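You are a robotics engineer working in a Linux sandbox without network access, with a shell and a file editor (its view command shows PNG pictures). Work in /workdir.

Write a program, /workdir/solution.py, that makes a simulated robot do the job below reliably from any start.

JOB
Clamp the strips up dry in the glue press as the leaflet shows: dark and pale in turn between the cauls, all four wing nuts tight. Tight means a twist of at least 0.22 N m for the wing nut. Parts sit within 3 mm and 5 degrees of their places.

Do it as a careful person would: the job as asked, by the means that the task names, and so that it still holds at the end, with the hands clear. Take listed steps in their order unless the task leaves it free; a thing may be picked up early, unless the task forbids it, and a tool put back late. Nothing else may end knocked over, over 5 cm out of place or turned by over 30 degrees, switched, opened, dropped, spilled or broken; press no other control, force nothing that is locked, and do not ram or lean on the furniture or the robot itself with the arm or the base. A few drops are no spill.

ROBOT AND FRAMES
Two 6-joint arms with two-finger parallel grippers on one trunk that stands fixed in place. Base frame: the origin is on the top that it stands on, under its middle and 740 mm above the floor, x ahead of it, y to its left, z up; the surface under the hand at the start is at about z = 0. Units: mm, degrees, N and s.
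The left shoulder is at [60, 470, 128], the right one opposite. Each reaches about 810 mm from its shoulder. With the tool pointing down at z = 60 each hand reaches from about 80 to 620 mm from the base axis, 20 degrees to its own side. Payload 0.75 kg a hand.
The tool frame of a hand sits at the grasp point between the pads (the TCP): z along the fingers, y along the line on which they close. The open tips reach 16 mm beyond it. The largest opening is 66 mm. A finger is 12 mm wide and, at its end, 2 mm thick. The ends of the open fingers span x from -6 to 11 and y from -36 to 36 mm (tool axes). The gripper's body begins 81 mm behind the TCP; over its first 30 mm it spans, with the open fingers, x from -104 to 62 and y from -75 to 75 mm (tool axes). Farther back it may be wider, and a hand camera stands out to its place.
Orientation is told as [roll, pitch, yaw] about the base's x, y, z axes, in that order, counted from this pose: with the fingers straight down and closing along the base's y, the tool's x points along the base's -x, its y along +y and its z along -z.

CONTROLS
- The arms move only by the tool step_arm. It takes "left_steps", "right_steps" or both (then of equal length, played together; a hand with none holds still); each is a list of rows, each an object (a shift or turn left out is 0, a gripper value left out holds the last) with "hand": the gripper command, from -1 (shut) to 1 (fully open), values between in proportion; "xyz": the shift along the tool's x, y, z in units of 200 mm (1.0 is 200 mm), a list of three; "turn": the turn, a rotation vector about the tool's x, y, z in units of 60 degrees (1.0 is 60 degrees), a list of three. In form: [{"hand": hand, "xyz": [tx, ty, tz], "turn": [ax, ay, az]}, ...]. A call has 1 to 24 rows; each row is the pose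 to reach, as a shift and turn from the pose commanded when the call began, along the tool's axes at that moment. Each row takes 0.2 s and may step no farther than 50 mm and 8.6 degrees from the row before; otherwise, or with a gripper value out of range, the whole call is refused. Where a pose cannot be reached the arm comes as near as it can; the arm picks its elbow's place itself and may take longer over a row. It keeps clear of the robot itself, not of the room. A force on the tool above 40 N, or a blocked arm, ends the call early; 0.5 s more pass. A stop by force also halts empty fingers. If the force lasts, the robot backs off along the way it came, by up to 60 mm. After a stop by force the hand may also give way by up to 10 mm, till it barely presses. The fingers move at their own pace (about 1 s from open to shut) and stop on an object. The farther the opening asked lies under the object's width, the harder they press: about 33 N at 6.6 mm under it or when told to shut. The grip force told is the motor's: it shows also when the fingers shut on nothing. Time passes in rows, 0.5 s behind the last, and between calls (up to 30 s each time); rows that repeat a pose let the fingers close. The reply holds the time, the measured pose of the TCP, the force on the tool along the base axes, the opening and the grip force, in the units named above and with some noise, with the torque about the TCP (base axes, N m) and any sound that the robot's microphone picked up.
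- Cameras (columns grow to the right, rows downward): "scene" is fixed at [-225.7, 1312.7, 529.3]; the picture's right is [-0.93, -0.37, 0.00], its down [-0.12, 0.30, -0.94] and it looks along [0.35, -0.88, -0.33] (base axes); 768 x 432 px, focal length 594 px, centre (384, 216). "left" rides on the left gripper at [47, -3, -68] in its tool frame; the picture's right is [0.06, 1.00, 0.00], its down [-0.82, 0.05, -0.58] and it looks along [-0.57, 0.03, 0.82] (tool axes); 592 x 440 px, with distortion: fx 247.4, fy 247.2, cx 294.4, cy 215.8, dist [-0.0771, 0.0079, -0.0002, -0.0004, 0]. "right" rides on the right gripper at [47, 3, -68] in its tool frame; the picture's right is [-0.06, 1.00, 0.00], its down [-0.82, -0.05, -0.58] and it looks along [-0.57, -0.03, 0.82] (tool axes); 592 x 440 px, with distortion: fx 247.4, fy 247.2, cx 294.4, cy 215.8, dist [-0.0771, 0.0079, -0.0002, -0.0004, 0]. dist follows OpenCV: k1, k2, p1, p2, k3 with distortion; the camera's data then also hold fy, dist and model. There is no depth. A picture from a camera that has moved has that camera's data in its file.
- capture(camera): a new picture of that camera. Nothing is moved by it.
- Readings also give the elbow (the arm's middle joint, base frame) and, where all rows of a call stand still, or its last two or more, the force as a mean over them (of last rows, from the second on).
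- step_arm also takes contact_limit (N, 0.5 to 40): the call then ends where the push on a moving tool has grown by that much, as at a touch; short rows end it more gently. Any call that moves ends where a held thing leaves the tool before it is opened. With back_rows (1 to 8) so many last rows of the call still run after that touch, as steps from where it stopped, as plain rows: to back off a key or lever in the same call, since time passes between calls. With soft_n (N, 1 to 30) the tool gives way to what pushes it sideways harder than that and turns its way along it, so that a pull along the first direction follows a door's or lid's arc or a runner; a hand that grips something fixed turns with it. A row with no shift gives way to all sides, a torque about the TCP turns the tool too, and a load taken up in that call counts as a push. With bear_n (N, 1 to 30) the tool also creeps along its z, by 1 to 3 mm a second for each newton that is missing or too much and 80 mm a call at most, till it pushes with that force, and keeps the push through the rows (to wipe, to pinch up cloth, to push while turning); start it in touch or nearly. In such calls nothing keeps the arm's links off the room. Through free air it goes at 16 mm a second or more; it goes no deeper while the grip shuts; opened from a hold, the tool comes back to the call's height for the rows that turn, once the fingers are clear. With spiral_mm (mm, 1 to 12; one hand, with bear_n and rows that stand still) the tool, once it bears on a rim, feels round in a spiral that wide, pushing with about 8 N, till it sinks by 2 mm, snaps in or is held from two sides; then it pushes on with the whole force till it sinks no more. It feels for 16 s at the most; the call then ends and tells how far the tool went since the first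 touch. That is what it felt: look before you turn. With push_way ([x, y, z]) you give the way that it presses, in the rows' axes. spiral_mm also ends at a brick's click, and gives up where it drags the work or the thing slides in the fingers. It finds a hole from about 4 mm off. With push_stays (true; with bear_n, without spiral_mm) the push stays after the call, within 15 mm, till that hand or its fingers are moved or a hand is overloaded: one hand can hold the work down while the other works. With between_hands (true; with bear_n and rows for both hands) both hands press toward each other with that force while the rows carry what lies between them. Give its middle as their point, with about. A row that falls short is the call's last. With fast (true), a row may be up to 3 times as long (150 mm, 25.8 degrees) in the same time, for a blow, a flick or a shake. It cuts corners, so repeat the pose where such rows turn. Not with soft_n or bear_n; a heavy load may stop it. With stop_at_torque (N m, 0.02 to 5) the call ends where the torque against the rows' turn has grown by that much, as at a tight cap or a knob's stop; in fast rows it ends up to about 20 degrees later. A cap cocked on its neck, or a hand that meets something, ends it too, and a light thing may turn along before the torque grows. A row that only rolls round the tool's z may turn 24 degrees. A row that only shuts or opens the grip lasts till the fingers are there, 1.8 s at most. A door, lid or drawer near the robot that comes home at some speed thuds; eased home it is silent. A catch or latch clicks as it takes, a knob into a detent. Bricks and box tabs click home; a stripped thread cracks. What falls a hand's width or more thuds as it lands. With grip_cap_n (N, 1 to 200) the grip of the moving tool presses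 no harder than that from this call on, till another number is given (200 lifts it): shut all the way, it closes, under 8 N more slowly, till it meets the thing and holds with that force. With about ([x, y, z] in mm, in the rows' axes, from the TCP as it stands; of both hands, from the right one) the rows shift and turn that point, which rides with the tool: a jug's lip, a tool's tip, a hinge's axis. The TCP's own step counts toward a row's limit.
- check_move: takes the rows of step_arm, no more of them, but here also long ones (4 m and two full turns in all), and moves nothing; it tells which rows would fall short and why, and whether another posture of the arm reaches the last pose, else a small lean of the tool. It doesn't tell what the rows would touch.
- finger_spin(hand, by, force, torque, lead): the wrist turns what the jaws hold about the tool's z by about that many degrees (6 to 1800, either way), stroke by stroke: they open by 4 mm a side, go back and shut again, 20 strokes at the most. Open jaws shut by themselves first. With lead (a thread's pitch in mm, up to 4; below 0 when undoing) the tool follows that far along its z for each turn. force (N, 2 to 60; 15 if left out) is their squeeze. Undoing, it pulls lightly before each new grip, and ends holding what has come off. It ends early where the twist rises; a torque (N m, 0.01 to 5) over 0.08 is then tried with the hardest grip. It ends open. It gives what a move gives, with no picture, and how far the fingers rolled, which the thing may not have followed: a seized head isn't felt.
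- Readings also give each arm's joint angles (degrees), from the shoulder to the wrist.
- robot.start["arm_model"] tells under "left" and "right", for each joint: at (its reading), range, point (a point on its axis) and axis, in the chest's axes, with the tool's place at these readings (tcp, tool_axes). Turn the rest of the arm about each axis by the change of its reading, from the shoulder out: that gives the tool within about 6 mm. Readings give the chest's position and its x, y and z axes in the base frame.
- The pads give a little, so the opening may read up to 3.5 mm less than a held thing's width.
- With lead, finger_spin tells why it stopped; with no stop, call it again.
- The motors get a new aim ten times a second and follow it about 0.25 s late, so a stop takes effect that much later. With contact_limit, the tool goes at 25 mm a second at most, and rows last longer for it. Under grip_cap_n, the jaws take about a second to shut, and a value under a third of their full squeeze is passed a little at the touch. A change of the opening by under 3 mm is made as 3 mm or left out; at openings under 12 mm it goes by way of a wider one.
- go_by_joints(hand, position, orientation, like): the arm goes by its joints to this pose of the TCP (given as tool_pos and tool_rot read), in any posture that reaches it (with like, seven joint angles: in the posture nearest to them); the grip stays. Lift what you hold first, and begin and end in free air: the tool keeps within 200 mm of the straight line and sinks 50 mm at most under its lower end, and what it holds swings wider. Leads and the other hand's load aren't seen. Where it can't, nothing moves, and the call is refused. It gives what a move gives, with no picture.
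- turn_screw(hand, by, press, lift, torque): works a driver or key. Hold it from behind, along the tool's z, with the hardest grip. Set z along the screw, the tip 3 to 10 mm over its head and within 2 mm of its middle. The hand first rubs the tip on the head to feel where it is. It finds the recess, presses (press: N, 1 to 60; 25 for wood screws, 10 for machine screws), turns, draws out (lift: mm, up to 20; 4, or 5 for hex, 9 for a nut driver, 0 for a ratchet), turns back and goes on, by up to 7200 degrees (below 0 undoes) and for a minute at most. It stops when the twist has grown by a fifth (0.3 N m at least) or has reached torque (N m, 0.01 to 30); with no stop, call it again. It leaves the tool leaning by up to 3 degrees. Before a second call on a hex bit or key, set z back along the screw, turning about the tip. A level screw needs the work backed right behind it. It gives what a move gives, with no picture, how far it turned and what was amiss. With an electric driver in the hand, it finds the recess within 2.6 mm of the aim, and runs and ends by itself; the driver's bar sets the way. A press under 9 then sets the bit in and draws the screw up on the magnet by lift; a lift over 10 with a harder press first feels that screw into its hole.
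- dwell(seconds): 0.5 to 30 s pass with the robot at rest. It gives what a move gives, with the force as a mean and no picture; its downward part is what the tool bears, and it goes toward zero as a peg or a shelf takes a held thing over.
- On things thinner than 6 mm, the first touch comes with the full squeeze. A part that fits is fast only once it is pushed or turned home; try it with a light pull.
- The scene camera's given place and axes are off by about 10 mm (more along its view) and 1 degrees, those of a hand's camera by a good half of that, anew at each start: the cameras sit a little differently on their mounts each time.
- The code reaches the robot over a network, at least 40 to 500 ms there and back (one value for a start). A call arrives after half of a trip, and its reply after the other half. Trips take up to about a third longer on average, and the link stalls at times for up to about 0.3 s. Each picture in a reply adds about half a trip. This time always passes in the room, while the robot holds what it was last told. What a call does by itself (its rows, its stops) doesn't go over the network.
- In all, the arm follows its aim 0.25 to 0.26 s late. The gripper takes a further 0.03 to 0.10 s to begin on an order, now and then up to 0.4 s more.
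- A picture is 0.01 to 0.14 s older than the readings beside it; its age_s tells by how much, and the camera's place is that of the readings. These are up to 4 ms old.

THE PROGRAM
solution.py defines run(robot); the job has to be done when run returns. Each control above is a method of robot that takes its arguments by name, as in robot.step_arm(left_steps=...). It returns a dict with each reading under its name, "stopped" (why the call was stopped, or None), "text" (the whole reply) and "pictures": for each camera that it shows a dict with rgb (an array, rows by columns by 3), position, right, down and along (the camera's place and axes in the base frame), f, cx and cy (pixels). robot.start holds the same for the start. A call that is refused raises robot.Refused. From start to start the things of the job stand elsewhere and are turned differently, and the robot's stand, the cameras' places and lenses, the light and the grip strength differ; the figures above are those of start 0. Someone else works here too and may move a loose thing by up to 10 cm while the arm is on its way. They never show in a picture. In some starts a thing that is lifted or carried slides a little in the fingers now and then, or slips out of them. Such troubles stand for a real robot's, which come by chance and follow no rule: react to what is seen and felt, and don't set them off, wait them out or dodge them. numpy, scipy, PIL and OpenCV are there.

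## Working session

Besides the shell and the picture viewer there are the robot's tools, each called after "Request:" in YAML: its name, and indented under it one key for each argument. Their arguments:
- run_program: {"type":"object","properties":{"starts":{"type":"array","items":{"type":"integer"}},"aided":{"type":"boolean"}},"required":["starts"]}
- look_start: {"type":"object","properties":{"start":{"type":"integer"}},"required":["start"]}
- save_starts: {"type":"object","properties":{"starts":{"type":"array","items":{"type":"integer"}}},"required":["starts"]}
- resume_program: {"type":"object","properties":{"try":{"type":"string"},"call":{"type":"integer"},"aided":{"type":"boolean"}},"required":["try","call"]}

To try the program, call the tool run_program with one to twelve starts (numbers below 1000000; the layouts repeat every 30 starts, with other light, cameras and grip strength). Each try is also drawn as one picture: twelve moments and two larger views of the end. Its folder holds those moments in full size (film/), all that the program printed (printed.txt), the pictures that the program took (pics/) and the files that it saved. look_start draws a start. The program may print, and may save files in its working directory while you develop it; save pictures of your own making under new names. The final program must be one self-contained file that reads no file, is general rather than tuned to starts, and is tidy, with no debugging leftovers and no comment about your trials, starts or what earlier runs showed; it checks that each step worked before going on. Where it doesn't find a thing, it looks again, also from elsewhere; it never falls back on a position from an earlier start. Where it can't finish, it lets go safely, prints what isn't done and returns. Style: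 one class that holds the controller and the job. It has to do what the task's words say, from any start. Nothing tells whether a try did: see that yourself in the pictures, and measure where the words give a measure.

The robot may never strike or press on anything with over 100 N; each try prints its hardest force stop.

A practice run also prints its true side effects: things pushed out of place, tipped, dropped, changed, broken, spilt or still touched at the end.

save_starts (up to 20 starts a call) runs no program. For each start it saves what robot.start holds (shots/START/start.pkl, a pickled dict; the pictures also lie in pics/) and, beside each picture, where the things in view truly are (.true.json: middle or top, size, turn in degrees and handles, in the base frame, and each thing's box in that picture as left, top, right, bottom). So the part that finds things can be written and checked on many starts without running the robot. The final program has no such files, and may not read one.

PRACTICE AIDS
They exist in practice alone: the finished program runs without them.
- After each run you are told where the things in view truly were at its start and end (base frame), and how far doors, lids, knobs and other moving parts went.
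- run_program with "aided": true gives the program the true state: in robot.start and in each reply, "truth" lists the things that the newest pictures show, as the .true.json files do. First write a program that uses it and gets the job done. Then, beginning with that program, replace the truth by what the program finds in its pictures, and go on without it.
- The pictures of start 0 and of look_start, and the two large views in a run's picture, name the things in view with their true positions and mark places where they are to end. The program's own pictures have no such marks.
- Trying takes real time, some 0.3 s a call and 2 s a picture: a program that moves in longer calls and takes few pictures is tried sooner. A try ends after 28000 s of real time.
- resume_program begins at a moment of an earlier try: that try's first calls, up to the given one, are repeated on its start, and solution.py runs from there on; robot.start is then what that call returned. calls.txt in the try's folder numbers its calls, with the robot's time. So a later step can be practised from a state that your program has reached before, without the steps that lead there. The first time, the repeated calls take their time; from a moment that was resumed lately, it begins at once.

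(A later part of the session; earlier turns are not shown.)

```bash
cd /workdir; sed -n 1,125p src/p2_shapes.py; cat dev/hooks.py
```

```text
# ------------------------------------------------------------------ shapes
# An edge is a row of samples: point, tangent, the way to its darker side, weight.

def line(start, end, darker=(0, 0, 0), weight=1.0):
    start, end = np.array(start, float), np.array(end, float)
    length, tangent = size(end - start), unit(end - start)
    trim = min(1.5, length / 4)
    along = np.linspace(trim, length - trim, int(length) + 1)[:, None]
    return np.hstack([start + along * tangent, np.tile(np.r_[tangent, darker, weight], (len(along), 1))])


def ring(centre, radius, darker=0, weight=1.0):
    """A level circle; darker is 1 for its outside, -1 for its inside, 0 if unknown."""
    angles = np.linspace(0, 2 * math.pi, int(radius * 8), endpoint=False)
    out = np.c_[np.cos(angles), np.sin(angles), 0 * angles]
    return np.c_[centre + radius * out, np.cross(UP, out), darker * out, np.full(len(out), weight)]


def outline(length, width, z):
    a, b = length / 2, width / 2
    return ([line((-a, s * b, z), (a, s * b, z), (0, s, 0)) for s in (1, -1)]
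            + [line((s * a, -b, z), (s * a, b, z), (s, 0, 0), max(1, a / b / 2)) for s in (1, -1)])


def box(xs, ys, zs):
    return np.array(list(itertools.product(xs, ys, zs)), float)


def post(x, y, radius, zs):
    return np.array([(x + radius * math.cos(a), y + radius * math.sin(a), z)
                     for a in np.arange(12) * math.pi / 6 for z in zs])


def make_shape(solids, edges=(), rounds=(), spacing=5.0):
    """Convex solids given by their corners, sharp edges, and upright cones (x, y, r0, z0, r1, z1)."""
    hulls, cloud = [ConvexHull(corners) for corners in solids], []
    for hull in hulls:
        for a, b, c in hull.points[hull.simplices]:
            steps = np.linspace(0, 1, int(max(size(b - a), size(c - a), size(c - b)) / spacing) + 2)
            s, t = (grid.reshape(-1, 1) for grid in np.meshgrid(steps, steps))
            cloud.append((a + s * (b - a) + t * (c - a))[(s + t)[:, 0] < 1.001])
    cloud, corners = np.vstack(cloud), np.vstack(solids)
    cloud = cloud[np.unique(np.round(cloud / (0.7 * spacing)), axis=0, return_index=True)[1]]
    centre = (corners.min(0) + corners.max(0)) / 2
    return Record(planes=[np.unique(np.round(hull.equations, 4), axis=0) for hull in hulls],
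                  bounds=[(hull.min_bound, hull.max_bound) for hull in hulls],
                  corners=corners, cloud=np.vstack([cloud, corners]), centre=centre,
                  radius=np.linalg.norm(corners - centre, axis=1).max(),
                  edges=np.vstack([np.zeros((0, 10)), *edges]), rounds=rounds)


def resting(shape, attitude, yaws):
    """Poses in which a shape rests on the table with its middle over the origin."""
    pose = shifted(attitude, -apply(attitude, shape.centre))
    return [turned(z=yaw) @ shifted(pose, -apply(pose, shape.corners)[:, 2].min() * UP) for yaw in yaws]


def plank_shape(length, width, thickness, hole_at, hole):
    half = thickness / 2
    holes = [ring((s * hole_at, 0, half), hole, -1, 3) for s in (1, -1)]
    shape = make_shape([box((-length / 2, length / 2), (-width / 2, width / 2), (-half, half))],
                       outline(length, width, half) + holes)
    shape.width, shape.thickness = width, thickness
    shape.keys = np.array([(hole_at, 0, -half), (-hole_at, 0, -half)])
    shape.rests = resting(shape, np.eye(4), range(0, 180, 3))
    shape.face = box(np.linspace(-0.3, 0.3, 13) * length, np.linspace(-0.3, 0.3, 5) * width, [half])
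    return shape


def nut_shape():
    wing = [(8, 11), (14.5, 22.5), (19.5, 23), (23, 19.5), (23, 11.5), (12, 3), (9, 2.5)]
    solids = [post(0, 0, 9, (0, 11))]
    edges = [ring((0, 0, z), radius, darker) for z in (0, 11) for radius, darker in ((9, 0), (4, -1))]
    for s in (1, -1):
        solids.append(np.array([(s * r, y, z) for r, z in wing for y in (2, -2)]))
        edges += [line((s * a[0], y, a[1]), (s * b[0], y, b[1])) for y in (2, -2) for a, b in zip(wing, wing[1:])]
    shape = make_shape(solids, edges, [(0, 0, 9, 0, 9, 11)], 3.0)
    shape.keys = np.zeros((1, 3))
    shape.rests = resting(shape, np.eye(4), range(0, 180, 10))
    for tipped, rolled in ((90, 0), (90, 19), (90, -19), (120, 0)):
        shape.rests += resting(shape, turned(x=tipped) @ turned(z=rolled), range(0, 360, 12))
    shape.face = np.vstack([post(0, 0, 6.5, [5.5]), box((-19, -15, 15, 19), [0], (12, 16))])
    return shape


def pin_shape():
    ends = np.vstack([post(0, 0, 3.4, (-51, 51)), post(0, 0, 5, (-45, 45))])
    shape = make_shape([ends], [ring((0, 0, -51), 3.5, 1, 3), ring((0, 0, 51), 3.5)],
                       [(0, 0, 5, -44, 5, 44), (0, 0, 3.5, -51, 5, -45), (0, 0, 5, 45, 3.5, 51)], 3.0)
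    shape.keys = np.array([(0, 0, -51.0), (0, 0, 51.0)])
    shape.rests = resting(shape, turned(y=90), range(0, 180, 3))
    shape.face = box([0], [0], range(-30, 45, 4))
    return shape


def washer_shape():
    shape = make_shape([post(0, 0, 14, (-1.5, 1.5))],
                       [ring((0, 0, 1.5), 14, 1), ring((0, 0, 1.5), 4.3, -1, 2)], spacing=3.0)
    shape.keys = np.array([(0, 0, -1.5)])
    shape.rests = resting(shape, np.eye(4), [0])
    shape.face = post(0, 0, 9, [1.5])
    return shape


def yawed(most, step):
    return [turned(z=yaw) for yaw in range(-most, most + 1, step)]


def finger_shape():
    """The finger on the tool's +y side, with the face of its tip at y = 0."""
    tip, knuckle = box((-1.3, 8.5), (0, 1.8), [FINGERTIP]), box((-22.2, 20.2), (5.7, 26.2), [-42])
    return make_shape([np.vstack([tip, knuckle]), np.vstack([knuckle, box((-33, 33), (2, 28), (-58, -84))])])


PRESS_TOP, STUD_TOP, RACK_TOP, HOLE_DEPTH = 28.0, 141.5, 18.0, 22.0
PIN_TOP, STACK_TOP, BATTEN_TOP, WASHER_TOP = 108.5, 112.0, 128.0, 131.0
WING_SPAN, HUB, PITCH = 46.0, 18.0, 1.25
STUDS = [(x, y) for y in (64, -64) for x in (-42, 42)]
PIN_HOLES = [(0, 88), (0, -88)]
RACK_ROW = (93, 31, -31, -93)

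PRESS = make_shape(
    [box((-62, 62), (-125, 125), (0, PRESS_TOP))] + [post(x, y, 4, (PRESS_TOP, STUD_TOP)) for x, y in STUDS],
    outline(124, 250, PRESS_TOP) + [ring((x, y, PRESS_TOP), 5.5, -1, 3) for x, y in PIN_HOLES]
    + [ring((x, y, PRESS_TOP), 4, -1, 3) for x in (48, -48) for y in (110, -110)],
# ---------------------------------------------------------------- dev hooks
import os, pickle, time, traceback, builtins
def print(*a, **k):
    t = ' '.join(str(x) for x in a)
    with open('log.txt', 'a') as f: f.write(t + '\n')
    if DEV.get('v') == '1' or t.startswith(('end', 'Tr', 'Not', 'found', 'Done', '>>')) or '!!' in t: builtins.print(t[:DEV.get('v') and 2000 or 260])
np.set_printoptions(precision=2, suppress=True, linewidth=200)
SHAPES = {k: v for k, v in globals().items() if isinstance(v, Record) and hasattr(v, 'cloud')}
class Pk(pickle.Pickler):
    def persistent_id(self, o):
        if isinstance(o, Record):
            for k, v in SHAPES.items():
                if o is v: return k
class Up(pickle.Unpickler):
    def persistent_load(self, k): return SHAPES[k]
    def find_class(self, m, n): return Record if n == 'Record' else super().find_class(m, n)
import sys, types
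_m = types.ModuleType('devrec'); _m.Record = Record; sys.modules['devrec'] = _m; Record.__module__ = 'devrec'
class Counted:
    def __init__(s, robot, n=0): s.r, s.n, s.start, s.Refused, s.pics, s.truth = robot, n, robot.start, robot.Refused, 0, None
    def __getattr__(s, name):
        f = getattr(s.r, name)
        def g(**kw):
            r = f(**kw); s.n += 1
            if name == 'capture': s.pics += 1
            if r.get('truth'): s.truth = r['truth']
            first = r.get('text', '').split('\nt:')[0]
            if r.get('stopped') or any(w in r.get('text', '') for w in ('short', 'out of reach', 'sound', 'heard', 'click', 'thud', 'crack')): print(f'   [{s.n}]', '--' if 'torque grew' in str(r.get('stopped')) and 'crack' not in r['text'] else '!!', str(r.get("stopped"))[:110], '|', [l[:110] for l in r['text'].split('\n') if any(w in l for w in ('short', 'sound', 'heard', 'click', 'thud', 'crack'))])
            return r
        return g
STAGES = ('persist',)
class Dev(GluePress):
    stage = 0; skip = 0; depth = 0; ov = None
    def log(s, *a): print(f'   [{s.robot.n}]', *a)
    def recover(s):
        with open(f'state_{s.stage - 1:02d}_{s.robot.n}.pkl', 'wb') as fh: Pk(fh).dump(s.state())
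        s.log('recover'); return super().recover()
    def flush(s):
        if s.ov is not None: cv2.imwrite(s.ov[1], s.ov[2], [cv2.IMWRITE_JPEG_QUALITY, 88])
        s.ov = None
    def snap(s, arm):
        v = super().snap(arm); v.n = s.robot.n; s.flush(); os.makedirs('ov', exist_ok=True); os.makedirs('views', exist_ok=True)
        s.ov = (v, f'ov/{v.n:04d}.jpg', cv2.resize(v.rgb[:, :, ::-1], None, fx=2, fy=2, interpolation=cv2.INTER_CUBIC))
        if s.rack and DEV.get('views', '1') == '1':
            with open(f'views/{v.n:04d}.pkl', 'wb') as f: Pk(f).dump((s.state(), v))
        return v
    def state(s): return {k: v for k, v in vars(s).items() if k not in ('robot', 'ov', 'depth', 'skip', 'stage', 'last_fit', 'trials', 'tq')}
    def measure(s, view, thing, *a, **k):
        s.trials = []; r = super().measure(view, thing, *a, **k); f = r or max(s.trials, key=lambda f: f.match); ms = '/'.join(f'{t.match:.2f}' + '*' * (t is f and len(s.trials) > 1) for t in s.trials); s.trials = []
        if s.ov is not None and s.ov[0] is view and f is not None:
            m = s.marks(view, thing, s.where(thing) if r else f.pose, np.zeros(3))
            for u in (m.pixels + .5) * 2 - .5: cv2.circle(s.ov[2], (int(u[0] * 16), int(u[1] * 16)), 14, (0, 255, 0) if r else (0, 0, 255), -1, cv2.LINE_AA, 4)
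            if s.rack and (thing not in (s.press, s.rack) or size(f.twist[:3]) > 1.5 and r or f.count > 60 and not r):
                s.log(f'see {getattr(thing, "name", "fingers")}{" held" if thing.holder else ""}: {"ok" if r else "NO"} {ms} n{f.count} twist', f.twist)
        return r
    def trial(s, *a, **k):
        f = super().trial(*a, **k); s.trials.append(f); return f
    def settle(s, arm, tool, tol, *a, **k):
        n = s.robot.n; s.trace = [s.tool(arm)[:3, 3] - tool[:3, 3]]; s.tgt = tool; r = super().settle(arm, tool, tol, *a, **k)
        s.log(f'settle {s.robot.n - n} -> {r:.2f} (tol {tol})', *[np.round(t, 1) for t in s.trace]); s.trace = None; return r
    def follow(s, arm, legs, *a, **k):
        q0 = arm.q; t0 = arm.trim.copy(); super().follow(arm, legs, *a, **k)
        if getattr(s, 'trace', None): s.trace.append(s.tool(arm)[:3, 3] - s.tgt[:3, 3])
        with open('moves.txt', 'a') as f: f.write(' '.join('%.3f' % x for x in np.r_[s.robot.n, arm.side, a[0], k.get('free', a[2] if len(a) > 2 else True), q0, legs[-1][-1], arm.q, arm.command, arm.way, s.tool(arm)[:3, 3] - s.tool(arm, legs[-1][-1])[:3, 3]]) + '\n')
    def plan(s, thing, *a, **k):
        t = time.process_time(); p = super().plan(thing, *a, **k)
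        if p and not getattr(s, 'quiet', 0):
            d = lambda M: f'at {M[:3,3].round()} lean {lean(M):.0f} q6 {s.solve(p.arm, M)[0][5]:.0f} str {s.solve(p.arm, M)[1]:.0f}'
            s.log(f'plan {thing.name}: {p.arm.name} cost {p.cost:.1f} gap {p.gap:.1f} fall {p.fall} open {p.opening} | {d(thing.pose @ p.grip)} -> {d(p.goal.pose @ p.grip)} ({time.process_time() - t:.1f}s)')
        elif not getattr(s, 'quiet', 0): s.log(f'plan {thing.name}: none ({time.process_time() - t:.1f}s)')
        return p
    def set_fingers(s, arm, w):
        super().set_fingers(arm, w)
        if w == 0 and s.depth_quiet(): s.log(f'grip {arm.width} force {arm.reply[arm.name + "_grasp_force"]}')
    def make_room(s, *a):
        s.quiet = 1
        try: return super().make_room(*a)
        finally: s.quiet = 0
    def slide(s, plan):
        p = plan.thing.pose; super().slide(plan); print('>> slid', s.robot.n, plan.thing.name, 'asked', plan.goal.pose[:3, 3] - p[:3, 3], 'got', plan.thing.pose[:3, 3] - p[:3, 3], 'open', plan.opening)
    def send(s, arm, c, *a, **k):
        r = super().send(arm, c, *a, **k)
        if 'bear_n' in k: s.log('bear', arm.reply['text'][:300].replace('\n', ' '))
        return r
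    def depth_quiet(s): return True
    def rel(s, t): return (inverse(s.press.pose) @ s.where(t))[:3, 3]
    def poke(s, thing, entry, enough):
        r = super().poke(thing, entry, enough); s.log('poke', r, 'off', s.where(thing)[:3, 3] - entry[:3, 3], 'lean %.1f' % lean(s.where(thing))); return r
    def check_seat(s, view, thing, spread):
        super().check_seat(view, thing, spread); s.log('seated', thing.name, s.rel(thing), 'lean %.1f' % lean(thing.pose))
    tq = []
    def reach_nut(s, nut, *a):
        super().reach_nut(nut, *a); s.log('nut', s.rel(nut), 'head %.0f lean %.1f q6 %.0f' % (heading(nut.pose[:, 0]), lean(nut.pose), nut.arm.q[5]), nut.arm.name); s.tq = []
    def end_stroke(s, nut, went):
        s.log('stroke went %.0f' % went, 'w', nut.arm.width, 'drag %.2f' % np.median(nut.drags or [0]), s.tq); super().end_stroke(nut, went)
    def creep(s, nut):
        r = super().creep(nut); s.final = {**getattr(s, 'final', {}), nut.stud: round(s.tq[-1] - np.median(nut.drags), 2) if s.tq else None}; return r
    def tighten(s):
        super().tighten(); print('>> twists', [float(x or 0) for x in s.final.values()], 'z', [float(round(s.rel(n)[2], 1)) for n in s.named('wing nut')])
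    def roll(s, arm, *a, **k):
        r = super().roll(arm, *a, **k); s.tq = s.tq + [r]; return r
    def identify(s, views, thing, *a):
        n, f = super().identify(views, thing, *a)
        if s.rack and len(s.things) > 12 and f.match > (0.35 if n else 0.6): s.log('identify', n, '%.2f n%d' % (f.match, f.count), f.pose[:3, 3], 'lean %.0f roll %.0f' % (lean(f.pose), f.pose[2, 0] / RAD), s.colour(f.views, thing, f.pose))
        return n, f
    def find_again(s, thing):
        s.log('find_again', thing.name, thing.pose[:3, 3]); p = thing.pose; super().find_again(thing)
        if thing.name != 'wing nut' or thing.plan: print('found', thing.name, s.robot.n, 'moved', thing.pose[:3, 3] - p[:3, 3], 'lean %.0f' % lean(thing.pose), 'placed', thing.placed)
def staged(name):
    def f(s, *a, **k):
        if s.depth: return getattr(GluePress, name)(s, *a, **k)
        s.stage += 1
        if s.stage <= s.skip: return
        if s.stage > int(DEV.get('last', 999)): raise KeyboardInterrupt
        print(f'== stage {s.stage} {name} {[getattr(x, '__name__', x) for x in a if not isinstance(x, Record)]} call {s.robot.n} wall {time.time() - s.t0:.0f} cpu {time.process_time():.0f}'); s.depth = 1
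        try: r = getattr(GluePress, name)(s, *a, **k)
        finally: s.depth = 0
        with open(f'state_{s.stage:02d}_{s.robot.n}.pkl', 'wb') as fh: Pk(fh).dump(s.state())
        if s.stage == 1:
            for a in s.arms: print(a.name, 'wall', a.wall, 'offset', a.offset, 'mount', a.mount.pose[:3, 3] - a.told_mount[:3, 3], 'base', a.base.pose[:3, 3] - a.shoulder[:3, 3])
            print('leaflet', [(inverse(s.rack.pose) @ t.pose)[:3, 3] for t in s.named('leaflet')] or '!! none')
            print([(t.name, *t.pose[:2, 3].round().tolist(), round(heading(t.pose[:, 0]))) for t in s.things[:12]])
        return r
    return f
for _n in STAGES:
    if hasattr(GluePress, _n): setattr(Dev, _n, staged(_n))
def run(robot):
    if 'resume' in DEV:
        job = Dev.__new__(Dev); vars(job).update(Up(open(DEV['resume'], 'rb')).load())
        _, st, n = os.path.basename(DEV['resume'])[:-4].split('_'); job.robot = Counted(robot, int(n)); job.skip = int(st)
    else: job = Dev(Counted(robot))
    job.t0 = time.time()
    try:
        for t in job.things: vars(t).setdefault('lost', False); vars(t).setdefault('plan', None)
        for a in job.arms: vars(a).setdefault('adrift', False); vars(a).setdefault('tried', [])
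        for a in job.arms if 'resume' in DEV and 'left_tool_pos' in robot.start else ():
            q = job.read_joints(a, job.read_tool(robot.start, a.name))
            if np.abs(q - a.q).max() > 1:
                print('>> resync', a.name, a.q, q); job.note_joints(a, q); a.command, a.adrift, a.at_work = q, True, True
                if DEV.get('home'): robot.go_by_joints(hand=a.name, position=[320, a.side * 300, 300], orientation=[0, 0, 0]); r = robot.dwell(seconds=0.5); job.note_joints(a, job.read_joints(a, job.read_tool(r, a.name))); a.command = job.read_joints(a, hand_pose((320, a.side * 300, 300)))
        if DEV.get('nonuts'): job.things = [t for t in job.things if t.name != 'wing nut']
        if 'skip' in DEV: job.skip = int(DEV['skip'])
        if DEV.get('recover'): job.recover()
        if 'exp' in DEV: exec(open(DEV['exp']).read(), dict(globals(), job=job, s=job))
        else: job.work()
    except KeyboardInterrupt: pass
    except Exception: print(traceback.format_exc()[-1500:]); print('>>', traceback.format_exc()[-200:])
    job.flush(); print(f'end: stage {job.stage} call {job.robot.n} pics {job.robot.pics} wall {time.time() - job.t0:.0f} cpu {time.process_time():.0f}')
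```

```bash
cd /workdir; ls runs | tail -30; ls runs/046_start13; grep -v -E "identify|settle" runs/046_start13/log.txt | sed -n 1,260p | cut -c1-220
```

```text
038_start6
039_start1
039_start3
039_start4
039_start5
040_start1
040_start2
040_start4
040_start5
041_start10
041_start5
041_start6
041_start7
041_start8
041_start9
042_start8
043_start8
044_start11
044_start12
044_start13
044_start14
044_start15
044_start8
045_start8
046_start0
046_start13
046_start16
046_start17
046_start18
046_start19
calls.txt
film
film.png
log.txt
moves.txt
ov
pics
printed.txt
solution.py
state_01_70.pkl
state_02_102.pkl
state_03_128.pkl
state_04_155.pkl
state_05_190.pkl
state_06_215.pkl
state_06_313.pkl
state_07_373.pkl
state_08_397.pkl
state_09_425.pkl
state_10_454.pkl
state_11_479.pkl
state_12_513.pkl
state_13_547.pkl
state_14_557.pkl
state_15_581.pkl
state_16_607.pkl
state_17_631.pkl
state_18_657.pkl
state_19_743.pkl
state_20_848.pkl
state_21_921.pkl
state_22_1028.pkl
state_23_1282.pkl
views
== stage 1 persist ['survey'] call 0 wall 0 cpu 1
   [70] see fingers held: ok 0.86 n139 twist [-0.17 -0.07  0.02 -0.1  -0.01  0.1 ]
left wall 690 offset [ 1.18  0.81 -0.35 -3.69 -0.94 -2.07] mount [-5.84  2.04  9.48] base [-1.78 -1.9   0.65]
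right wall 688.9363696113683 offset [ 0.8   0.36 -0.31 -2.87 -0.54 -0.23] mount [ 0.54 -2.51  1.59] base [-0.88  2.37 -0.18]
leaflet [array([ 84.29, -36.29,  -0.9 ])]
[('press', 245.0, -100.0, 0), ('rack', 450.0, -100.0, 0), ('pale strip', 282.0, -357.0, 4), ('pale strip', 365.0, -465.0, 10), ('green caul', 266.0, -288.0, 178), ('pale strip', 265.0, -578.0, 162), ('green caul', 171.0,
== stage 2 persist ['set_pin', (0, 88)] call 70 wall 130 cpu 35
   [70] plan guide pin: left cost 0.8 gap 30.0 fall 0.0 open 26 | at [450.  40.  98.] lean 20 q6 5 str 536 -> at [245. -12. 101.] lean 20 q6 -7 str 475 (0.3s)
   [74] see guide pin: ok 0.79 n74 twist [-0.23  0.51 -0.24  0.49  0.44  0.03]
   [76] see guide pin: ok 0.76 n95 twist [-0.07  0.03  0.43 -0.01  0.03  0.  ]
   [82] grip 8.6 force 24.0
   [84] see guide pin held: ok 0.68*/0.68/0.67 n120 twist [ 0.31 -0.15  0.42 -0.37 -0.4  -0.  ]
   [86] see guide pin held: ok 0.55*/0.55/0.52 n119 twist [-0.1   0.29  0.19 -0.13 -0.09  0.01]
   [89] see guide pin held: ok 0.59*/0.59/0.57 n119 twist [-0.04  0.16  0.07 -0.1  -0.03  0.  ]
   [94] see guide pin held: ok 0.58*/0.58/0.58 n109 twist [-0.02  0.1   0.01 -0.03 -0.01  0.01]
   [96] see guide pin held: ok 0.63*/0.63/0.63 n109 twist [-0.02  0.05 -0.   -0.01  0.   -0.01]
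   [96] poke True off [ 0.29  0.19 -7.52] lean 0.0
   [102] see guide pin: ok 0.80 n44 twist [ 0.58 -0.61 -0.02 -0.54 -0.31  0.05]
   [102] see guide pin: ok 0.80 n45 twist [ 0.05 -0.14 -0.21 -0.16 -0.02  0.02]
   [102] seated guide pin [ 0.39 87.74 57.29] lean 0.7
== stage 3 persist ['set_pin', (0, -88)] call 102 wall 158 cpu 40
   [102] plan guide pin: right cost 0.1 gap 30.0 fall 0.0 open 26 | at [ 453. -238.   97.] lean 0 q6 0 str 487 -> at [ 248. -187.  100.] lean 0 q6 41 str 380 (0.9s)
   [105] see guide pin: ok 0.81 n44 twist [ 0.3   0.52 -1.17 -0.05 -0.3   0.08]
   [107] see guide pin: ok 0.79 n59 twist [ 0.41  0.32 -0.23 -0.01  0.02  0.08]
   [112] grip 9.0 force 24.0
   [114] see guide pin held: ok 0.73*/0.73/0.40 n87 twist [ 0.95  0.55 -0.73 -0.46  0.83 -0.01]
   [116] see guide pin held: ok 0.80*/0.80/0.52 n87 twist [ 0.05 -0.05 -0.09 -0.14  0.    0.1 ]
   [118] see guide pin held: ok 0.82*/0.83/0.53 n86 twist [-0.03 -0.08  0.1  -0.02  0.01  0.01]
   [121] see guide pin held: ok 0.82*/0.82/0.49 n81 twist [ 0.   -0.04  0.03  0.   -0.02  0.01]
   [123] see guide pin held: ok 0.82*/0.82/0.47 n71 twist [-0.01 -0.03  0.03  0.   -0.01  0.  ]
   [123] poke True off [ 0.13  0.2  -8.01] lean 0.0
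   [128] see guide pin: ok 0.81 n43 twist [ 0.32 -0.22 -0.03  0.37  0.26  0.01]
   [128] see guide pin: ok 0.80 n42 twist [ 0.24 -0.   -0.03 -0.06  0.06  0.05]
   [128] see guide pin: ok 0.80 n42 twist [ 0.07 -0.01 -0.24  0.08 -0.03  0.01]
   [128] seated guide pin [  0.32 -88.03  57.26] lean 0.1
== stage 4 persist ['stack', 'green caul', 28.0] call 128 wall 182 cpu 46
   [128] plan green caul: right cost 0.9 gap 4.8 fall 4 open 55 | at [ 268. -287.   17.] lean 0 q6 42 str 291 -> at [244. -96.  45.] lean 0 q6 -27 str 431 (0.5s)
   [131] see green caul: ok 0.87 n224 twist [ 0.43 -0.26 -0.36  0.   -0.22  0.05]
   [133] see green caul: ok 0.87 n243 twist [ 0.19  0.03 -0.23  0.01  0.05 -0.02]
   [138] grip 43.2 force 23.9
   [140] see green caul held: ok 0.84*/0.84/0.84 n248 twist [-0.03  0.51  0.51  0.15  0.04 -0.23]
   [143] see green caul held: ok 0.81*/0.81/0.81 n247 twist [-0.    0.3   0.1  -0.15 -0.01  0.05]
   [145] see green caul held: ok 0.80*/0.80/0.80 n245 twist [-0.01  0.12  0.03 -0.05  0.06  0.02]
   [150] see green caul held: ok 0.80*/0.80/0.80 n246 twist [-0.01  0.09  0.02 -0.04  0.    0.01]
   [150] poke True off [-0.36 -0.13 -4.93] lean 0.2
   [155] see green caul: ok 0.75 n202 twist [ 0.28 -0.75 -0.28  0.07  0.35  0.13]
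   [155] see guide pin: ok 0.82 n38 twist [ 0.3  -0.35 -0.04  1.55 -0.31  0.01]
   [155] see guide pin: ok 0.78 n41 twist [ 0.01 -0.15 -0.01  1.52 -0.29  0.02]
   [155] see green caul: ok 0.75 n201 twist [ 0.01  0.04 -0.46 -0.05  0.95 -0.03]
   [155] seated green caul [ 0.28 -0.79 33.35] lean 1.4
== stage 5 persist ['stack', 'dark strip', 40.0] call 155 wall 211 cpu 53
   [155] plan dark strip: left cost 4.3 gap 4.8 fall 0 open 55 | at [247. 159.  19.] lean 15 q6 84 str 350 -> at [ 244. -100.   59.] lean 15 q6 -20 str 564 (1.5s)
   [158] see dark strip: ok 0.76 n197 twist [ 0.7   0.11 -0.43  0.01 -0.07 -0.06]
   [160] see dark strip: ok 0.76 n206 twist [ 0.06 -0.33 -0.17  0.04 -0.    0.  ]
   [164] grip 43.2 force 24.0
   [166] see dark strip held: ok 0.44*/0.45/0.44 n209 twist [0.11 0.22 0.08 0.24 0.01 0.14]
   [169] see dark strip held: ok 0.60*/0.59/0.59 n208 twist [-0.05  0.04  0.02  0.04 -0.02 -0.08]
   [173] see dark strip held: ok 0.71*/0.71/0.71 n208 twist [ 0.07 -0.12  0.17  0.1   0.02 -0.07]
   [183] see dark strip held: ok 0.67*/0.68/0.60 n208 twist [-0.06  0.11 -0.02 -0.01 -0.05  0.02]
   [183] poke True off [-0.18 -0.45 -4.93] lean 0.2
   [190] see dark strip: ok 0.69 n205 twist [-1.16  1.14 -0.17  0.05  0.34  0.08]
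   [190] see guide pin: ok 0.66 n39 twist [ 0.2   0.04 -0.02 -1.94 -1.14 -0.03]
   [190] see guide pin: ok 0.82 n35 twist [-0.06  0.18 -0.06 -2.45 -0.61 -0.02]
   [190] see dark strip: ok 0.67 n210 twist [-0.03 -0.06 -0.19  0.08  0.95  0.  ]
   [190] seated dark strip [-1.2   1.06 44.69] lean 1.4
== stage 6 persist ['stack', 'pale strip', 50.0] call 190 wall 245 cpu 61
   [190] plan pale strip: right cost 0.9 gap 4.8 fall 4 open 55 | at [ 284. -357.   17.] lean 0 q6 22 str 268 -> at [244. -96.  67.] lean 0 q6 -27 str 438 (0.5s)
   [193] see pale strip: ok 0.87 n225 twist [ 0.49 -0.38 -0.26  0.02 -0.21  0.01]
   [195] see pale strip: ok 0.87 n242 twist [ 0.05 -0.05  0.03 -0.02  0.04 -0.02]
   [199] grip 43.2 force 24.5
   [201] see pale strip held: ok 0.87*/0.87/0.87 n247 twist [ 0.29 -0.59  0.17  0.03 -0.   -0.1 ]
   [204] see pale strip held: ok 0.85*/0.85/0.85 n246 twist [-0.1   0.11 -0.15  0.02 -0.03 -0.02]
   [206] see pale strip held: ok 0.83*/0.84/0.84 n245 twist [-0.05  0.1  -0.07 -0.01  0.   -0.01]
   [210] see pale strip held: ok 0.83*/0.83/0.83 n245 twist [-0.    0.11 -0.06 -0.01  0.    0.01]
   [210] poke True off [-0.38 -0.1  -4.61] lean 0.2
   [215] see pale strip: ok 0.85 n213 twist [ 0.15 -0.45 -0.19  0.03  0.13 -0.31]
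   [215] see guide pin: ok 0.72 n31 twist [-0.12  0.14 -0.   -0.78 -0.58  0.  ]
   [215] see guide pin: ok 0.68 n34 twist [-0.04  0.21 -0.05 -0.57 -0.53 -0.02]
   [215] see pale strip: ok 0.85 n219 twist [-0.01  0.05 -0.11 -0.    0.22  0.01]
   [215] seated pale strip [ 0.16 -0.45 54.76] lean 0.4
== stage 7 persist ['stack', 'dark strip', 60.0] call 215 wall 271 cpu 68
   [215] plan dark strip: left cost 3.5 gap 4.8 fall 12 open 55 | at [185. 268.  19.] lean 20 q6 107 str 231 -> at [ 244. -100.   79.] lean 20 q6 -21 str 551 (1.0s)
   [218] see dark strip: ok 0.80 n184 twist [ 1.43 -0.53  0.3   0.05  0.04 -0.05]
   [220] see dark strip: ok 0.81 n198 twist [ 0.12 -0.06  0.27 -0.    0.05  0.01]
   [224] grip 43.2 force 23.8
   [226] see dark strip held: ok 0.46*/0.46/0.26 n199 twist [-0.04  0.83  0.02  0.5  -0.03  0.08]
   [229] see dark strip held: ok 0.60*/0.59/0.61 n198 twist [-0.06  0.23  0.02  0.04  0.02 -0.07]
   [231] see dark strip held: ok 0.63*/0.62/0.62 n198 twist [-0.03  0.14  0.01  0.01  0.11 -0.03]
   [234] see dark strip held: ok 0.56/0.65*/0.65 n198 twist [-0.06  0.03  0.12  0.67 -0.22 -0.12]
   [236] see dark strip held: ok 0.53*/0.58/0.58 n196 twist [ 0.03  0.09 -0.04  0.25  0.16 -0.03]
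   [236] poke False off [-0.47 -1.11 -0.67] lean 0.6
   [239] see pale strip: NO 0.00 n0 twist [0. 0. 0. 0. 0. 0.]
   [239] see guide pin: NO 0.00 n0 twist [0. 0. 0. 0. 0. 0.]
   [239] see guide pin: NO 0.00 n0 twist [0. 0. 0. 0. 0. 0.]
   [241] see dark strip held: ok 0.57*/0.58/0.59 n196 twist [ 0.05  0.23 -0.03  0.11  0.02 -0.03]
   [243] see dark strip held: ok 0.60*/0.61/0.61 n197 twist [ 0.01  0.08 -0.01  0.06  0.02 -0.01]
   [246] see dark strip held: ok 0.56*/0.60/0.60 n197 twist [ 0.    0.02 -0.02  0.1   0.   -0.01]
   [248] see dark strip held: ok 0.43/0.61*/0.61 n196 twist [ 0.03  0.2   0.09  0.81  0.   -0.06]
   [248] poke False off [ 1.   -2.77 -0.93] lean 0.3
   [251] see pale strip: NO 0.00 n0 twist [0. 0. 0. 0. 0. 0.]
   [251] see guide pin: NO 0.00 n0 twist [0. 0. 0. 0. 0. 0.]
   [251] see guide pin: NO 0.00 n0 twist [0. 0. 0. 0. 0. 0.]
   [253] see dark strip held: ok 0.59*/0.60/0.60 n195 twist [-0.01 -0.02 -0.04 -0.02 -0.03 -0.03]
   [255] see dark strip held: ok 0.58*/0.58/0.58 n195 twist [ 0.01  0.04  0.01 -0.05 -0.07 -0.01]
   [263] see dark strip held: ok 0.35/0.57*/0.57 n192 twist [ 0.    0.08  0.05  0.88 -0.05 -0.05]
   [265] see dark strip held: ok 0.57*/0.57/0.57 n193 twist [-0.03  0.05 -0.    0.22 -0.31 -0.01]
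   [265] poke False off [-0.75 -2.24 -0.65] lean 0.9
   [268] see pale strip: NO 0.00 n0 twist [0. 0. 0. 0. 0. 0.]
   [268] see guide pin: NO 0.00 n0 twist [0. 0. 0. 0. 0. 0.]
   [268] see guide pin: NO 0.00 n0 twist [0. 0. 0. 0. 0. 0.]
   [270] see dark strip held: ok 0.58*/0.62/0.62 n193 twist [ 0.07  0.19 -0.13  0.09 -0.01 -0.03]
   [272] see dark strip held: ok 0.57*/0.58/0.58 n192 twist [-0.02 -0.01  0.    0.06 -0.13  0.01]
   [277] see dark strip held: ok 0.58*/0.59/0.59 n192 twist [-0.   -0.06  0.    0.03  0.09  0.  ]
   [279] see dark strip held: ok 0.43/0.59*/0.60 n189 twist [ 0.08  0.4  -0.11  0.57 -0.12 -0.15]
   [279] poke False off [ 1.23 -2.86 -1.11] lean 0.5
   [282] see pale strip: NO 0.00 n0 twist [0. 0. 0. 0. 0. 0.]
   [282] see guide pin: NO 0.00 n0 twist [0. 0. 0. 0. 0. 0.]
   [282] see guide pin: NO 0.00 n0 twist [0. 0. 0. 0. 0. 0.]
   [284] see dark strip held: ok 0.50*/0.50/0.49 n192 twist [ 0.05  0.08 -0.06 -0.05  0.12 -0.04]
   [286] see dark strip held: ok 0.61*/0.61/0.61 n191 twist [ 0.02  0.22 -0.03 -0.03  0.08 -0.01]
   [289] see dark strip held: ok 0.60*/0.61/0.60 n193 twist [ 0.01  0.08 -0.03  0.08 -0.05 -0.  ]
   [291] see dark strip held: ok 0.48/0.62*/0.61 n189 twist [-0.09 -0.53  0.3   0.94  0.1   0.11]
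   [291] poke False off [ 1.19 -4.13 -1.07] lean 0.3
   [294] see pale strip: NO 0.00 n0 twist [0. 0. 0. 0. 0. 0.]
   [294] see guide pin: NO 0.00 n0 twist [0. 0. 0. 0. 0. 0.]
   [294] see guide pin: NO 0.00 n0 twist [0. 0. 0. 0. 0. 0.]
   [296] see dark strip held: ok 0.47*/0.50/0.50 n190 twist [ 0.01 -0.1  -0.04  0.05  0.09 -0.01]
   [299] see dark strip held: ok 0.60*/0.61/0.61 n190 twist [-0.01  0.12 -0.03  0.04 -0.03 -0.01]
   [308] see dark strip held: ok 0.60*/0.61/0.61 n189 twist [-0.01  0.03 -0.02  0.1   0.03 -0.  ]
   [310] see dark strip held: ok 0.46/0.63*/0.62 n189 twist [ 0.09  0.45 -0.2   0.85 -0.03 -0.21]
   [310] poke False off [ 0.81 -3.44 -1.29] lean 0.6
   [313] see pale strip: NO 0.00 n0 twist [0. 0. 0. 0. 0. 0.]
   [313] see guide pin: NO 0.00 n0 twist [0. 0. 0. 0. 0. 0.]
   [313] see guide pin: NO 0.00 n0 twist [0. 0. 0. 0. 0. 0.]
Trying again, as the dark strip does not go in.
   [313] recover
   [315] grip 43.2 force 23.7
   [318] see dark strip held: ok 0.39*/0.41/0.26 n188 twist [ 0.    0.01 -0.06  0.02  0.06  0.09]
   [324] see dark strip: ok 0.79 n180 twist [ 0.61  0.98 -0.12  0.02  0.07  0.35]
   [324] plan dark strip: left cost 4.7 gap 4.8 fall 16 open 55 | at [194. 269.  17.] lean 15 q6 45 str 280 -> at [244. -93.  77.] lean 15 q6 160 str 560 (1.7s)
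   [326] see dark strip: ok 0.82 n262 twist [-0.41  0.07 -1.08  0.12 -0.61 -0.02]
   [328] see dark strip: ok 0.79 n287 twist [-0.12  0.04 -0.13 -0.01 -0.11 -0.02]
   [332] grip 43.2 force 24.0
   [334] see dark strip held: ok 0.46*/0.46/0.46 n296 twist [ 0.18  0.   -0.37  0.4  -0.07  0.07]
   [337] see dark strip held: ok 0.59*/0.58/0.58 n295 twist [-0.16 -0.25  0.19  0.07 -0.68 -0.23]
   [340] see dark strip held: ok 0.59*/0.59/0.59 n297 twist [-0.08 -0.04  0.06  0.01 -0.19 -0.07]
   [350] see dark strip held: ok 0.26/0.61*/0.61 n298 twist [-0.07 -0.12  0.08  1.03 -0.12 -0.11]
   [352] see dark strip held: ok 0.25/0.60*/0.60 n304 twist [-0.01 -0.02 -0.    1.31 -0.06 -0.  ]
   [352] poke False off [-0.92 -1.56 -1.32] lean 0.5
   [356] see pale strip: ok 0.84 n19 twist [ 0.48 -1.44  0.   -0.08  0.02  0.12]
   [356] see guide pin: ok 0.59 n23 twist [-0.02 -0.11 -0.03 -0.64 -0.21  0.01]
   [356] see guide pin: NO 0.00 n0 twist [0. 0. 0. 0. 0. 0.]
   [359] see dark strip held: ok 0.60*/0.59/0.58 n305 twist [-0.01 -0.03 -0.01 -0.01 -0.14 -0.  ]
   [362] see dark strip held: ok 0.58*/0.58/0.57 n305 twist [ 0.   -0.03 -0.01  0.01 -0.02  0.01]
   [367] see dark strip held: ok 0.56*/0.56/0.57 n305 twist [-0.01  0.05  0.   -0.01 -0.07  0.  ]
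   [367] poke True off [ 0.67  0.24 -3.47] lean 0.2
   [373] see dark strip: ok 0.76 n226 twist [-0.2  -0.2  -0.07 -0.1  -0.21  0.17]
   [373] see guide pin: ok 0.67 n29 twist [ 0.3  -0.07 -0.03  0.1   0.87 -0.02]
   [373] see guide pin: ok 0.79 n30 twist [ 0.23 -0.02 -0.01  0.17  0.54  0.03]
   [373] see dark strip: ok 0.73 n228 twist [ 0.06 -0.02 -0.16 -0.03 -0.4  -0.02]
   [373] seated dark strip [-0.16 -0.2  64.8 ] lean 0.6
== stage 8 persist ['stack', 'pale strip', 70.0] call 373 wall 432 cpu 101
   [373] plan pale strip: right cost 0.8 gap 4.8 fall 0.0 open 55 | at [ 366. -465.   17.] lean 0 q6 -10 str 323 -> at [244. -96.  87.] lean 0 q6 -27 str 445 (0.4s)
   [376] see pale strip: ok 0.87 n225 twist [ 0.27  0.32  0.06  0.01 -0.16  0.  ]
   [378] see pale strip: ok 0.87 n242 twist [ 0.27 -0.06 -0.09 -0.    0.02 -0.02]
   [382] grip 42.9 force 24.2
   [384] see pale strip held: ok 0.87*/0.87/0.87 n247 twist [ 0.16  0.02 -0.01  0.12 -0.    0.12]
   [387] see pale strip held: ok 0.85*/0.85/0.85 n246 twist [-0.06  0.16 -0.06 -0.01 -0.01 -0.01]
   [389] see pale strip held: ok 0.83*/0.84/0.84 n246 twist [-0.01  0.1  -0.07  0.   -0.01 -0.  ]
   [392] see pale strip held: ok 0.83*/0.83/0.83 n247 twist [ 0.    0.11 -0.03 -0.02  0.    0.  ]
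   [392] poke True off [-0.96  0.33 -5.29] lean 0.4
   [397] see pale strip: ok 0.85 n240 twist [ 0.48 -1.23 -0.16 -0.05  0.06  0.18]
   [397] see guide pin: ok 0.69 n25 twist [ 0.15  0.13  0.01 -0.41  0.1  -0.02]
   [397] see guide pin: ok 0.71 n26 twist [ 0.06  0.19 -0.05 -0.3  -0.13 -0.  ]
   [397] see pale strip: ok 0.84 n241 twist [ 0.01  0.01 -0.08 -0.02  0.08  0.  ]
   [397] seated pale strip [ 0.49 -1.26 74.82] lean 0.2
== stage 9 persist ['stack', 'dark strip', 80.0] call 397 wall 456 cpu 106
   [397] plan dark strip: left cost 2.2 gap 4.8 fall 4.0 open 55 | at [427. 313.  19.] lean 20 q6 53 str 350 -> at [244. -99.  99.] lean 20 q6 -21 str 556 (0.3s)
   [400] see dark strip: ok 0.68 n186 twist [ 1.09 -0.74 -0.63  0.02 -0.15  0.  ]
   [402] see dark strip: ok 0.66 n198 twist [-0.03 -0.36  0.2  -0.03  0.04 -0.04]
   [406] grip 43.2 force 24.0
   [408] see dark strip held: ok 0.43*/0.43/0.36 n198 twist [ 0.01  0.01 -0.26 -0.15 -0.24 -0.01]
   [411] see dark strip held: ok 0.63*/0.65/0.65 n198 twist [-0.06  0.   -0.1   0.   -0.27 -0.06]
   [414] see dark strip held: ok 0.68*/0.69/0.69 n197 twist [-0.02 -0.07 -0.04  0.03  0.01 -0.01]
   [419] see dark strip held: ok 0.69*/0.70/0.70 n198 twist [-0.05 -0.23  0.07  0.07 -0.01 -0.01]
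   [419] poke True off [-0.91 -0.51 -4.84] lean 0.1
   [425] see dark strip: ok 0.71 n255 twist [ 0.63  1.51 -0.5  -0.3   0.6   0.04]
   [425] see guide pin: ok 0.67 n22 twist [-0.05 -0.33 -0.1   0.47 -0.14  0.02]
   [425] see guide pin: ok 0.78 n20 twist [-0.   -0.3   0.04  0.61 -0.07  0.01]
   [425] see dark strip: ok 0.67 n265 twist [-0.03  0.15 -0.2  -0.17  1.07 -0.03]
   [425] seated dark strip [ 0.59  1.75 84.47] lean 1.8
== stage 10 persist ['stack', 'pale strip', 90.0] call 425 wall 485 cpu 112
   [425] plan pale strip: right cost 0.8 gap 4.8 fall 4.0 open 55 | at [ 265. -578.   17.] lean 0 q6 -10 str 254 -> at [244. -96. 107.] lean 0 q6 -27 str 452 (0.4s)
   [428] see pale strip: ok 0.87 n225 twist [ 0.79 -0.37  0.05 -0.06 -0.16 -0.02]
   [430] see pale strip: ok 0.87 n242 twist [ 0.2   0.19  0.24  0.    0.   -0.02]
   [437] grip 42.9 force 23.7
   [439] see pale strip held: ok 0.86*/0.86/0.86 n243 twist [ 0.48  0.47  0.63 -0.18 -0.03 -0.24]
   [442] see pale strip held: ok 0.85*/0.85/0.85 n243 twist [-0.08  0.21 -0.11 -0.01 -0.01 -0.01]
   [444] see pale strip held: ok 0.84*/0.84/0.85 n245 twist [-0.04  0.14 -0.05 -0.02  0.    0.  ]
   [449] see pale strip held: ok 0.84*/0.84/0.84 n244 twist [-0.02  0.11 -0.03 -0.02  0.01  0.  ]
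   [449] poke True off [-0.26 -0.19 -4.14] lean 0.1
   [454] see pale strip: ok 0.86 n274 twist [-0.13 -1.03 -0.15  0.03 -0.01 -0.16]
   [454] see guide pin: ok 0.75 n18 twist [ 0.12  0.09  0.01 -0.17  0.14 -0.01]
   [454] see guide pin: ok 0.81 n15 twist [ 0.2   0.16 -0.04 -0.19  0.33  0.01]
   [454] see pale strip: ok 0.84 n280 twist [ 0.02  0.05 -0.09 -0.03 -0.03  0.  ]
   [454] seated pale strip [-0.12 -1.03 94.83] lean 0.0
== stage 11 persist ['stack', 'green caul', 100.0] call 454 wall 512 cpu 116
   [454] plan green caul: right cost 1.7 gap 4.8 fall 0.0 open 55 | at [174.  90.  18.] lean 5 q6 81 str 572 -> at [244. -97. 118.] lean 5 q6 -29 str 442 (0.4s)
   [457] see green caul: ok 0.87 n220 twist [ 1.16 -0.05 -0.67 -0.01 -0.17  0.02]
   [459] see green caul: ok 0.87 n228 twist [ 0.15 -0.01 -0.03  0.02  0.02 -0.  ]
   [464] grip 43.2 force 24.0
   [466] see press: ok 0.83 n63 twist [ 0.7   1.03 -1.09  0.07 -0.01  0.04]
   [466] see green caul held: ok 0.85*/0.85/0.85 n232 twist [ 0.32 -1.62  0.55 -0.47  0.02 -0.04]
   [469] see green caul held: ok 0.82*/0.82/0.82 n233 twist [-0.16  0.28 -0.27  0.06  0.03  0.02]
   [471] see green caul held: ok 0.82*/0.82/0.82 n233 twist [-0.11  0.26 -0.08 -0.04  0.06 -0.01]
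   [474] see green caul held: ok 0.84*/0.84/0.83 n232 twist [-0.08  0.19 -0.03 -0.04  0.02 -0.01]
   [474] poke True off [ 0.16  0.74 -4.93] lean 0.1
   [479] see green caul: ok 0.84 n309 twist [ 0.   -1.09  0.03 -0.11 -0.05  0.02]
   [479] see guide pin: NO 0.00 n0 twist [0. 0. 0. 0. 0. 0.]
   [479] see guide pin: NO 0.00 n0 twist [0. 0. 0. 0. 0. 0.]
   [479] see green caul: ok 0.84 n309 twist [ 0.02 -0.   -0.01 -0.01 -0.07  0.01]
   [479] seated green caul [  0.02  -1.1  106.02] lean 0.2
== stage 12 persist ['lay_batten', 64] call 479 wall 542 cpu 122
   [479] plan cross batten: left cost 12.0 gap 4.8 fall 0 open 39 | at [331.  49.  18.] lean 5 q6 -30 str 492 -> at [207. -35. 130.] lean 5 q6 77 str 558 (4.3s)
   [483] see cross batten: ok 0.86 n193 twist [-0.27 -0.33 -0.33 -0.18 -0.04 -0.03]
   [485] see cross batten: ok 0.86 n213 twist [-0.06 -0.14  0.11 -0.04  0.06  0.  ]
   [493] grip 26.9 force 23.7
   [495] see cross batten held: ok 0.77*/0.77/0.77 n222 twist [ 0.97 -0.29 -0.1  -0.16  0.16 -0.36]
   [498] see cross batten held: ok 0.81*/0.80/0.80 n221 twist [ 0.04  0.05 -0.05  0.16  0.02  0.  ]
   [500] see cross batten held: ok 0.80*/0.81/0.80 n221 twist [0.   0.04 0.02 0.1  0.02 0.02]
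   [507] see cross batten held: ok 0.81*/0.81/0.81 n222 twist [0.   0.03 0.01 0.   0.01 0.02]
   [507] poke True off [ 0.26  0.4  -5.09] lean 0.1
   [513] see cross batten: ok 0.83 n198 twist [-0.01  0.23 -0.53 -0.78 -0.1   0.35]
   [513] seated cross batten [ -0.02  64.23 119.47] lean 0.8
== stage 13 persist ['lay_batten', -64] call 513 wall 590 cpu 131
   [513] plan cross batten: right cost 15.6 gap 1.5 fall 0 open 39 | at [ 347. -124.   24.] lean 5 q6 -19 str 474 -> at [ 267. -164.  136.] lean 5 q6 52 str 431 (3.1s)
   [517] see cross batten: ok 0.85 n196 twist [-0.33  0.21 -0.    0.22  0.59  0.15]
   [519] bear t: 1016.8 left_tool_pos: [315.0, 458.2, 281.7] left_tool_rot: [-3.9, 1.1, 2.9] left_wrist_force: [2.1, -0.7, 1.0] left_ft_torque: [-0.03, 0.02, 0.03] left_width: 39.0 left_grasp_force: 0.2 left_joint angles
   [521] see cross batten: ok 0.86 n216 twist [-5.27  1.88  0.05  0.25  0.43 -0.38]
>> slid 521 cross batten asked [13.32 -7.7   0.01] got [ 4.05 -3.52  0.04] open 40
   [521] plan cross batten: right cost 10.4 gap 4.4 fall 4 open 39 | at [ 351. -128.   18.] lean 5 q6 -20 str 474 -> at [ 267. -164.  130.] lean 5 q6 52 str 429 (5.6s)
   [523] see cross batten: ok 0.85 n205 twist [-0.08  0.19 -0.28  0.18 -0.15 -0.2 ]
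   [525] see cross batten: ok 0.85 n214 twist [ 0.   -0.04 -0.06  0.13 -0.1   0.  ]
   [532] grip 26.9 force 23.3
   [534] see cross batten held: ok 0.84*/0.84/0.84 n207 twist [-0.11  0.94 -0.5  -0.42 -0.33  0.4 ]
   [536] see cross batten held: ok 0.81*/0.82/0.81 n208 twist [-0.1  -0.1  -0.05 -0.2  -0.19 -0.02]
   [538] see cross batten held: ok 0.83*/0.83/0.83 n208 twist [-0.04 -0.05 -0.04 -0.08 -0.05 -0.02]
   [542] see cross batten held: ok 0.84*/0.84/0.83 n208 twist [-0.01 -0.04 -0.02 -0.11 -0.01 -0.03]
   [542] poke True off [ 0.55  0.21 -4.12] lean 0.1
   [547] see cross batten: ok 0.85 n196 twist [-1.23 -0.39 -0.68 -0.91  0.07 -0.13]
   [547] seated cross batten [ -1.2  -64.38 119.31] lean 1.0
== stage 14 persist ['find_nuts'] call 547 wall 965 cpu 286
   [547] find_again wing nut [471.62  -8.02  18.25]
== stage 15 persist ['set_washer', (-42, 64)] call 557 wall 1085 cpu 339
   [557] plan washer: left cost 2.6 gap 4.4 fall 0.0 open 38 | at [423.  -8.  40.] lean 15 q6 -7 str 558 -> at [203. -35. 142.] lean 15 q6 82 str 552 (2.7s)
   [561] see washer: ok 0.83 n85 twist [-0.7  -0.69  0.27 -0.18 -0.07  0.  ]
   [563] see washer: ok 0.82 n95 twist [0.01 0.08 0.11 0.01 0.05 0.  ]
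   [567] grip 25.0 force 23.3
   [569] see washer held: ok 0.62*/0.62/0.61 n94 twist [ 0.26 -0.12 -0.09 -0.23  0.14  0.  ]
   [571] see washer held: ok 0.79*/0.80/0.80 n93 twist [ 0.04 -0.04 -0.13 -0.08 -0.03 -0.  ]
```

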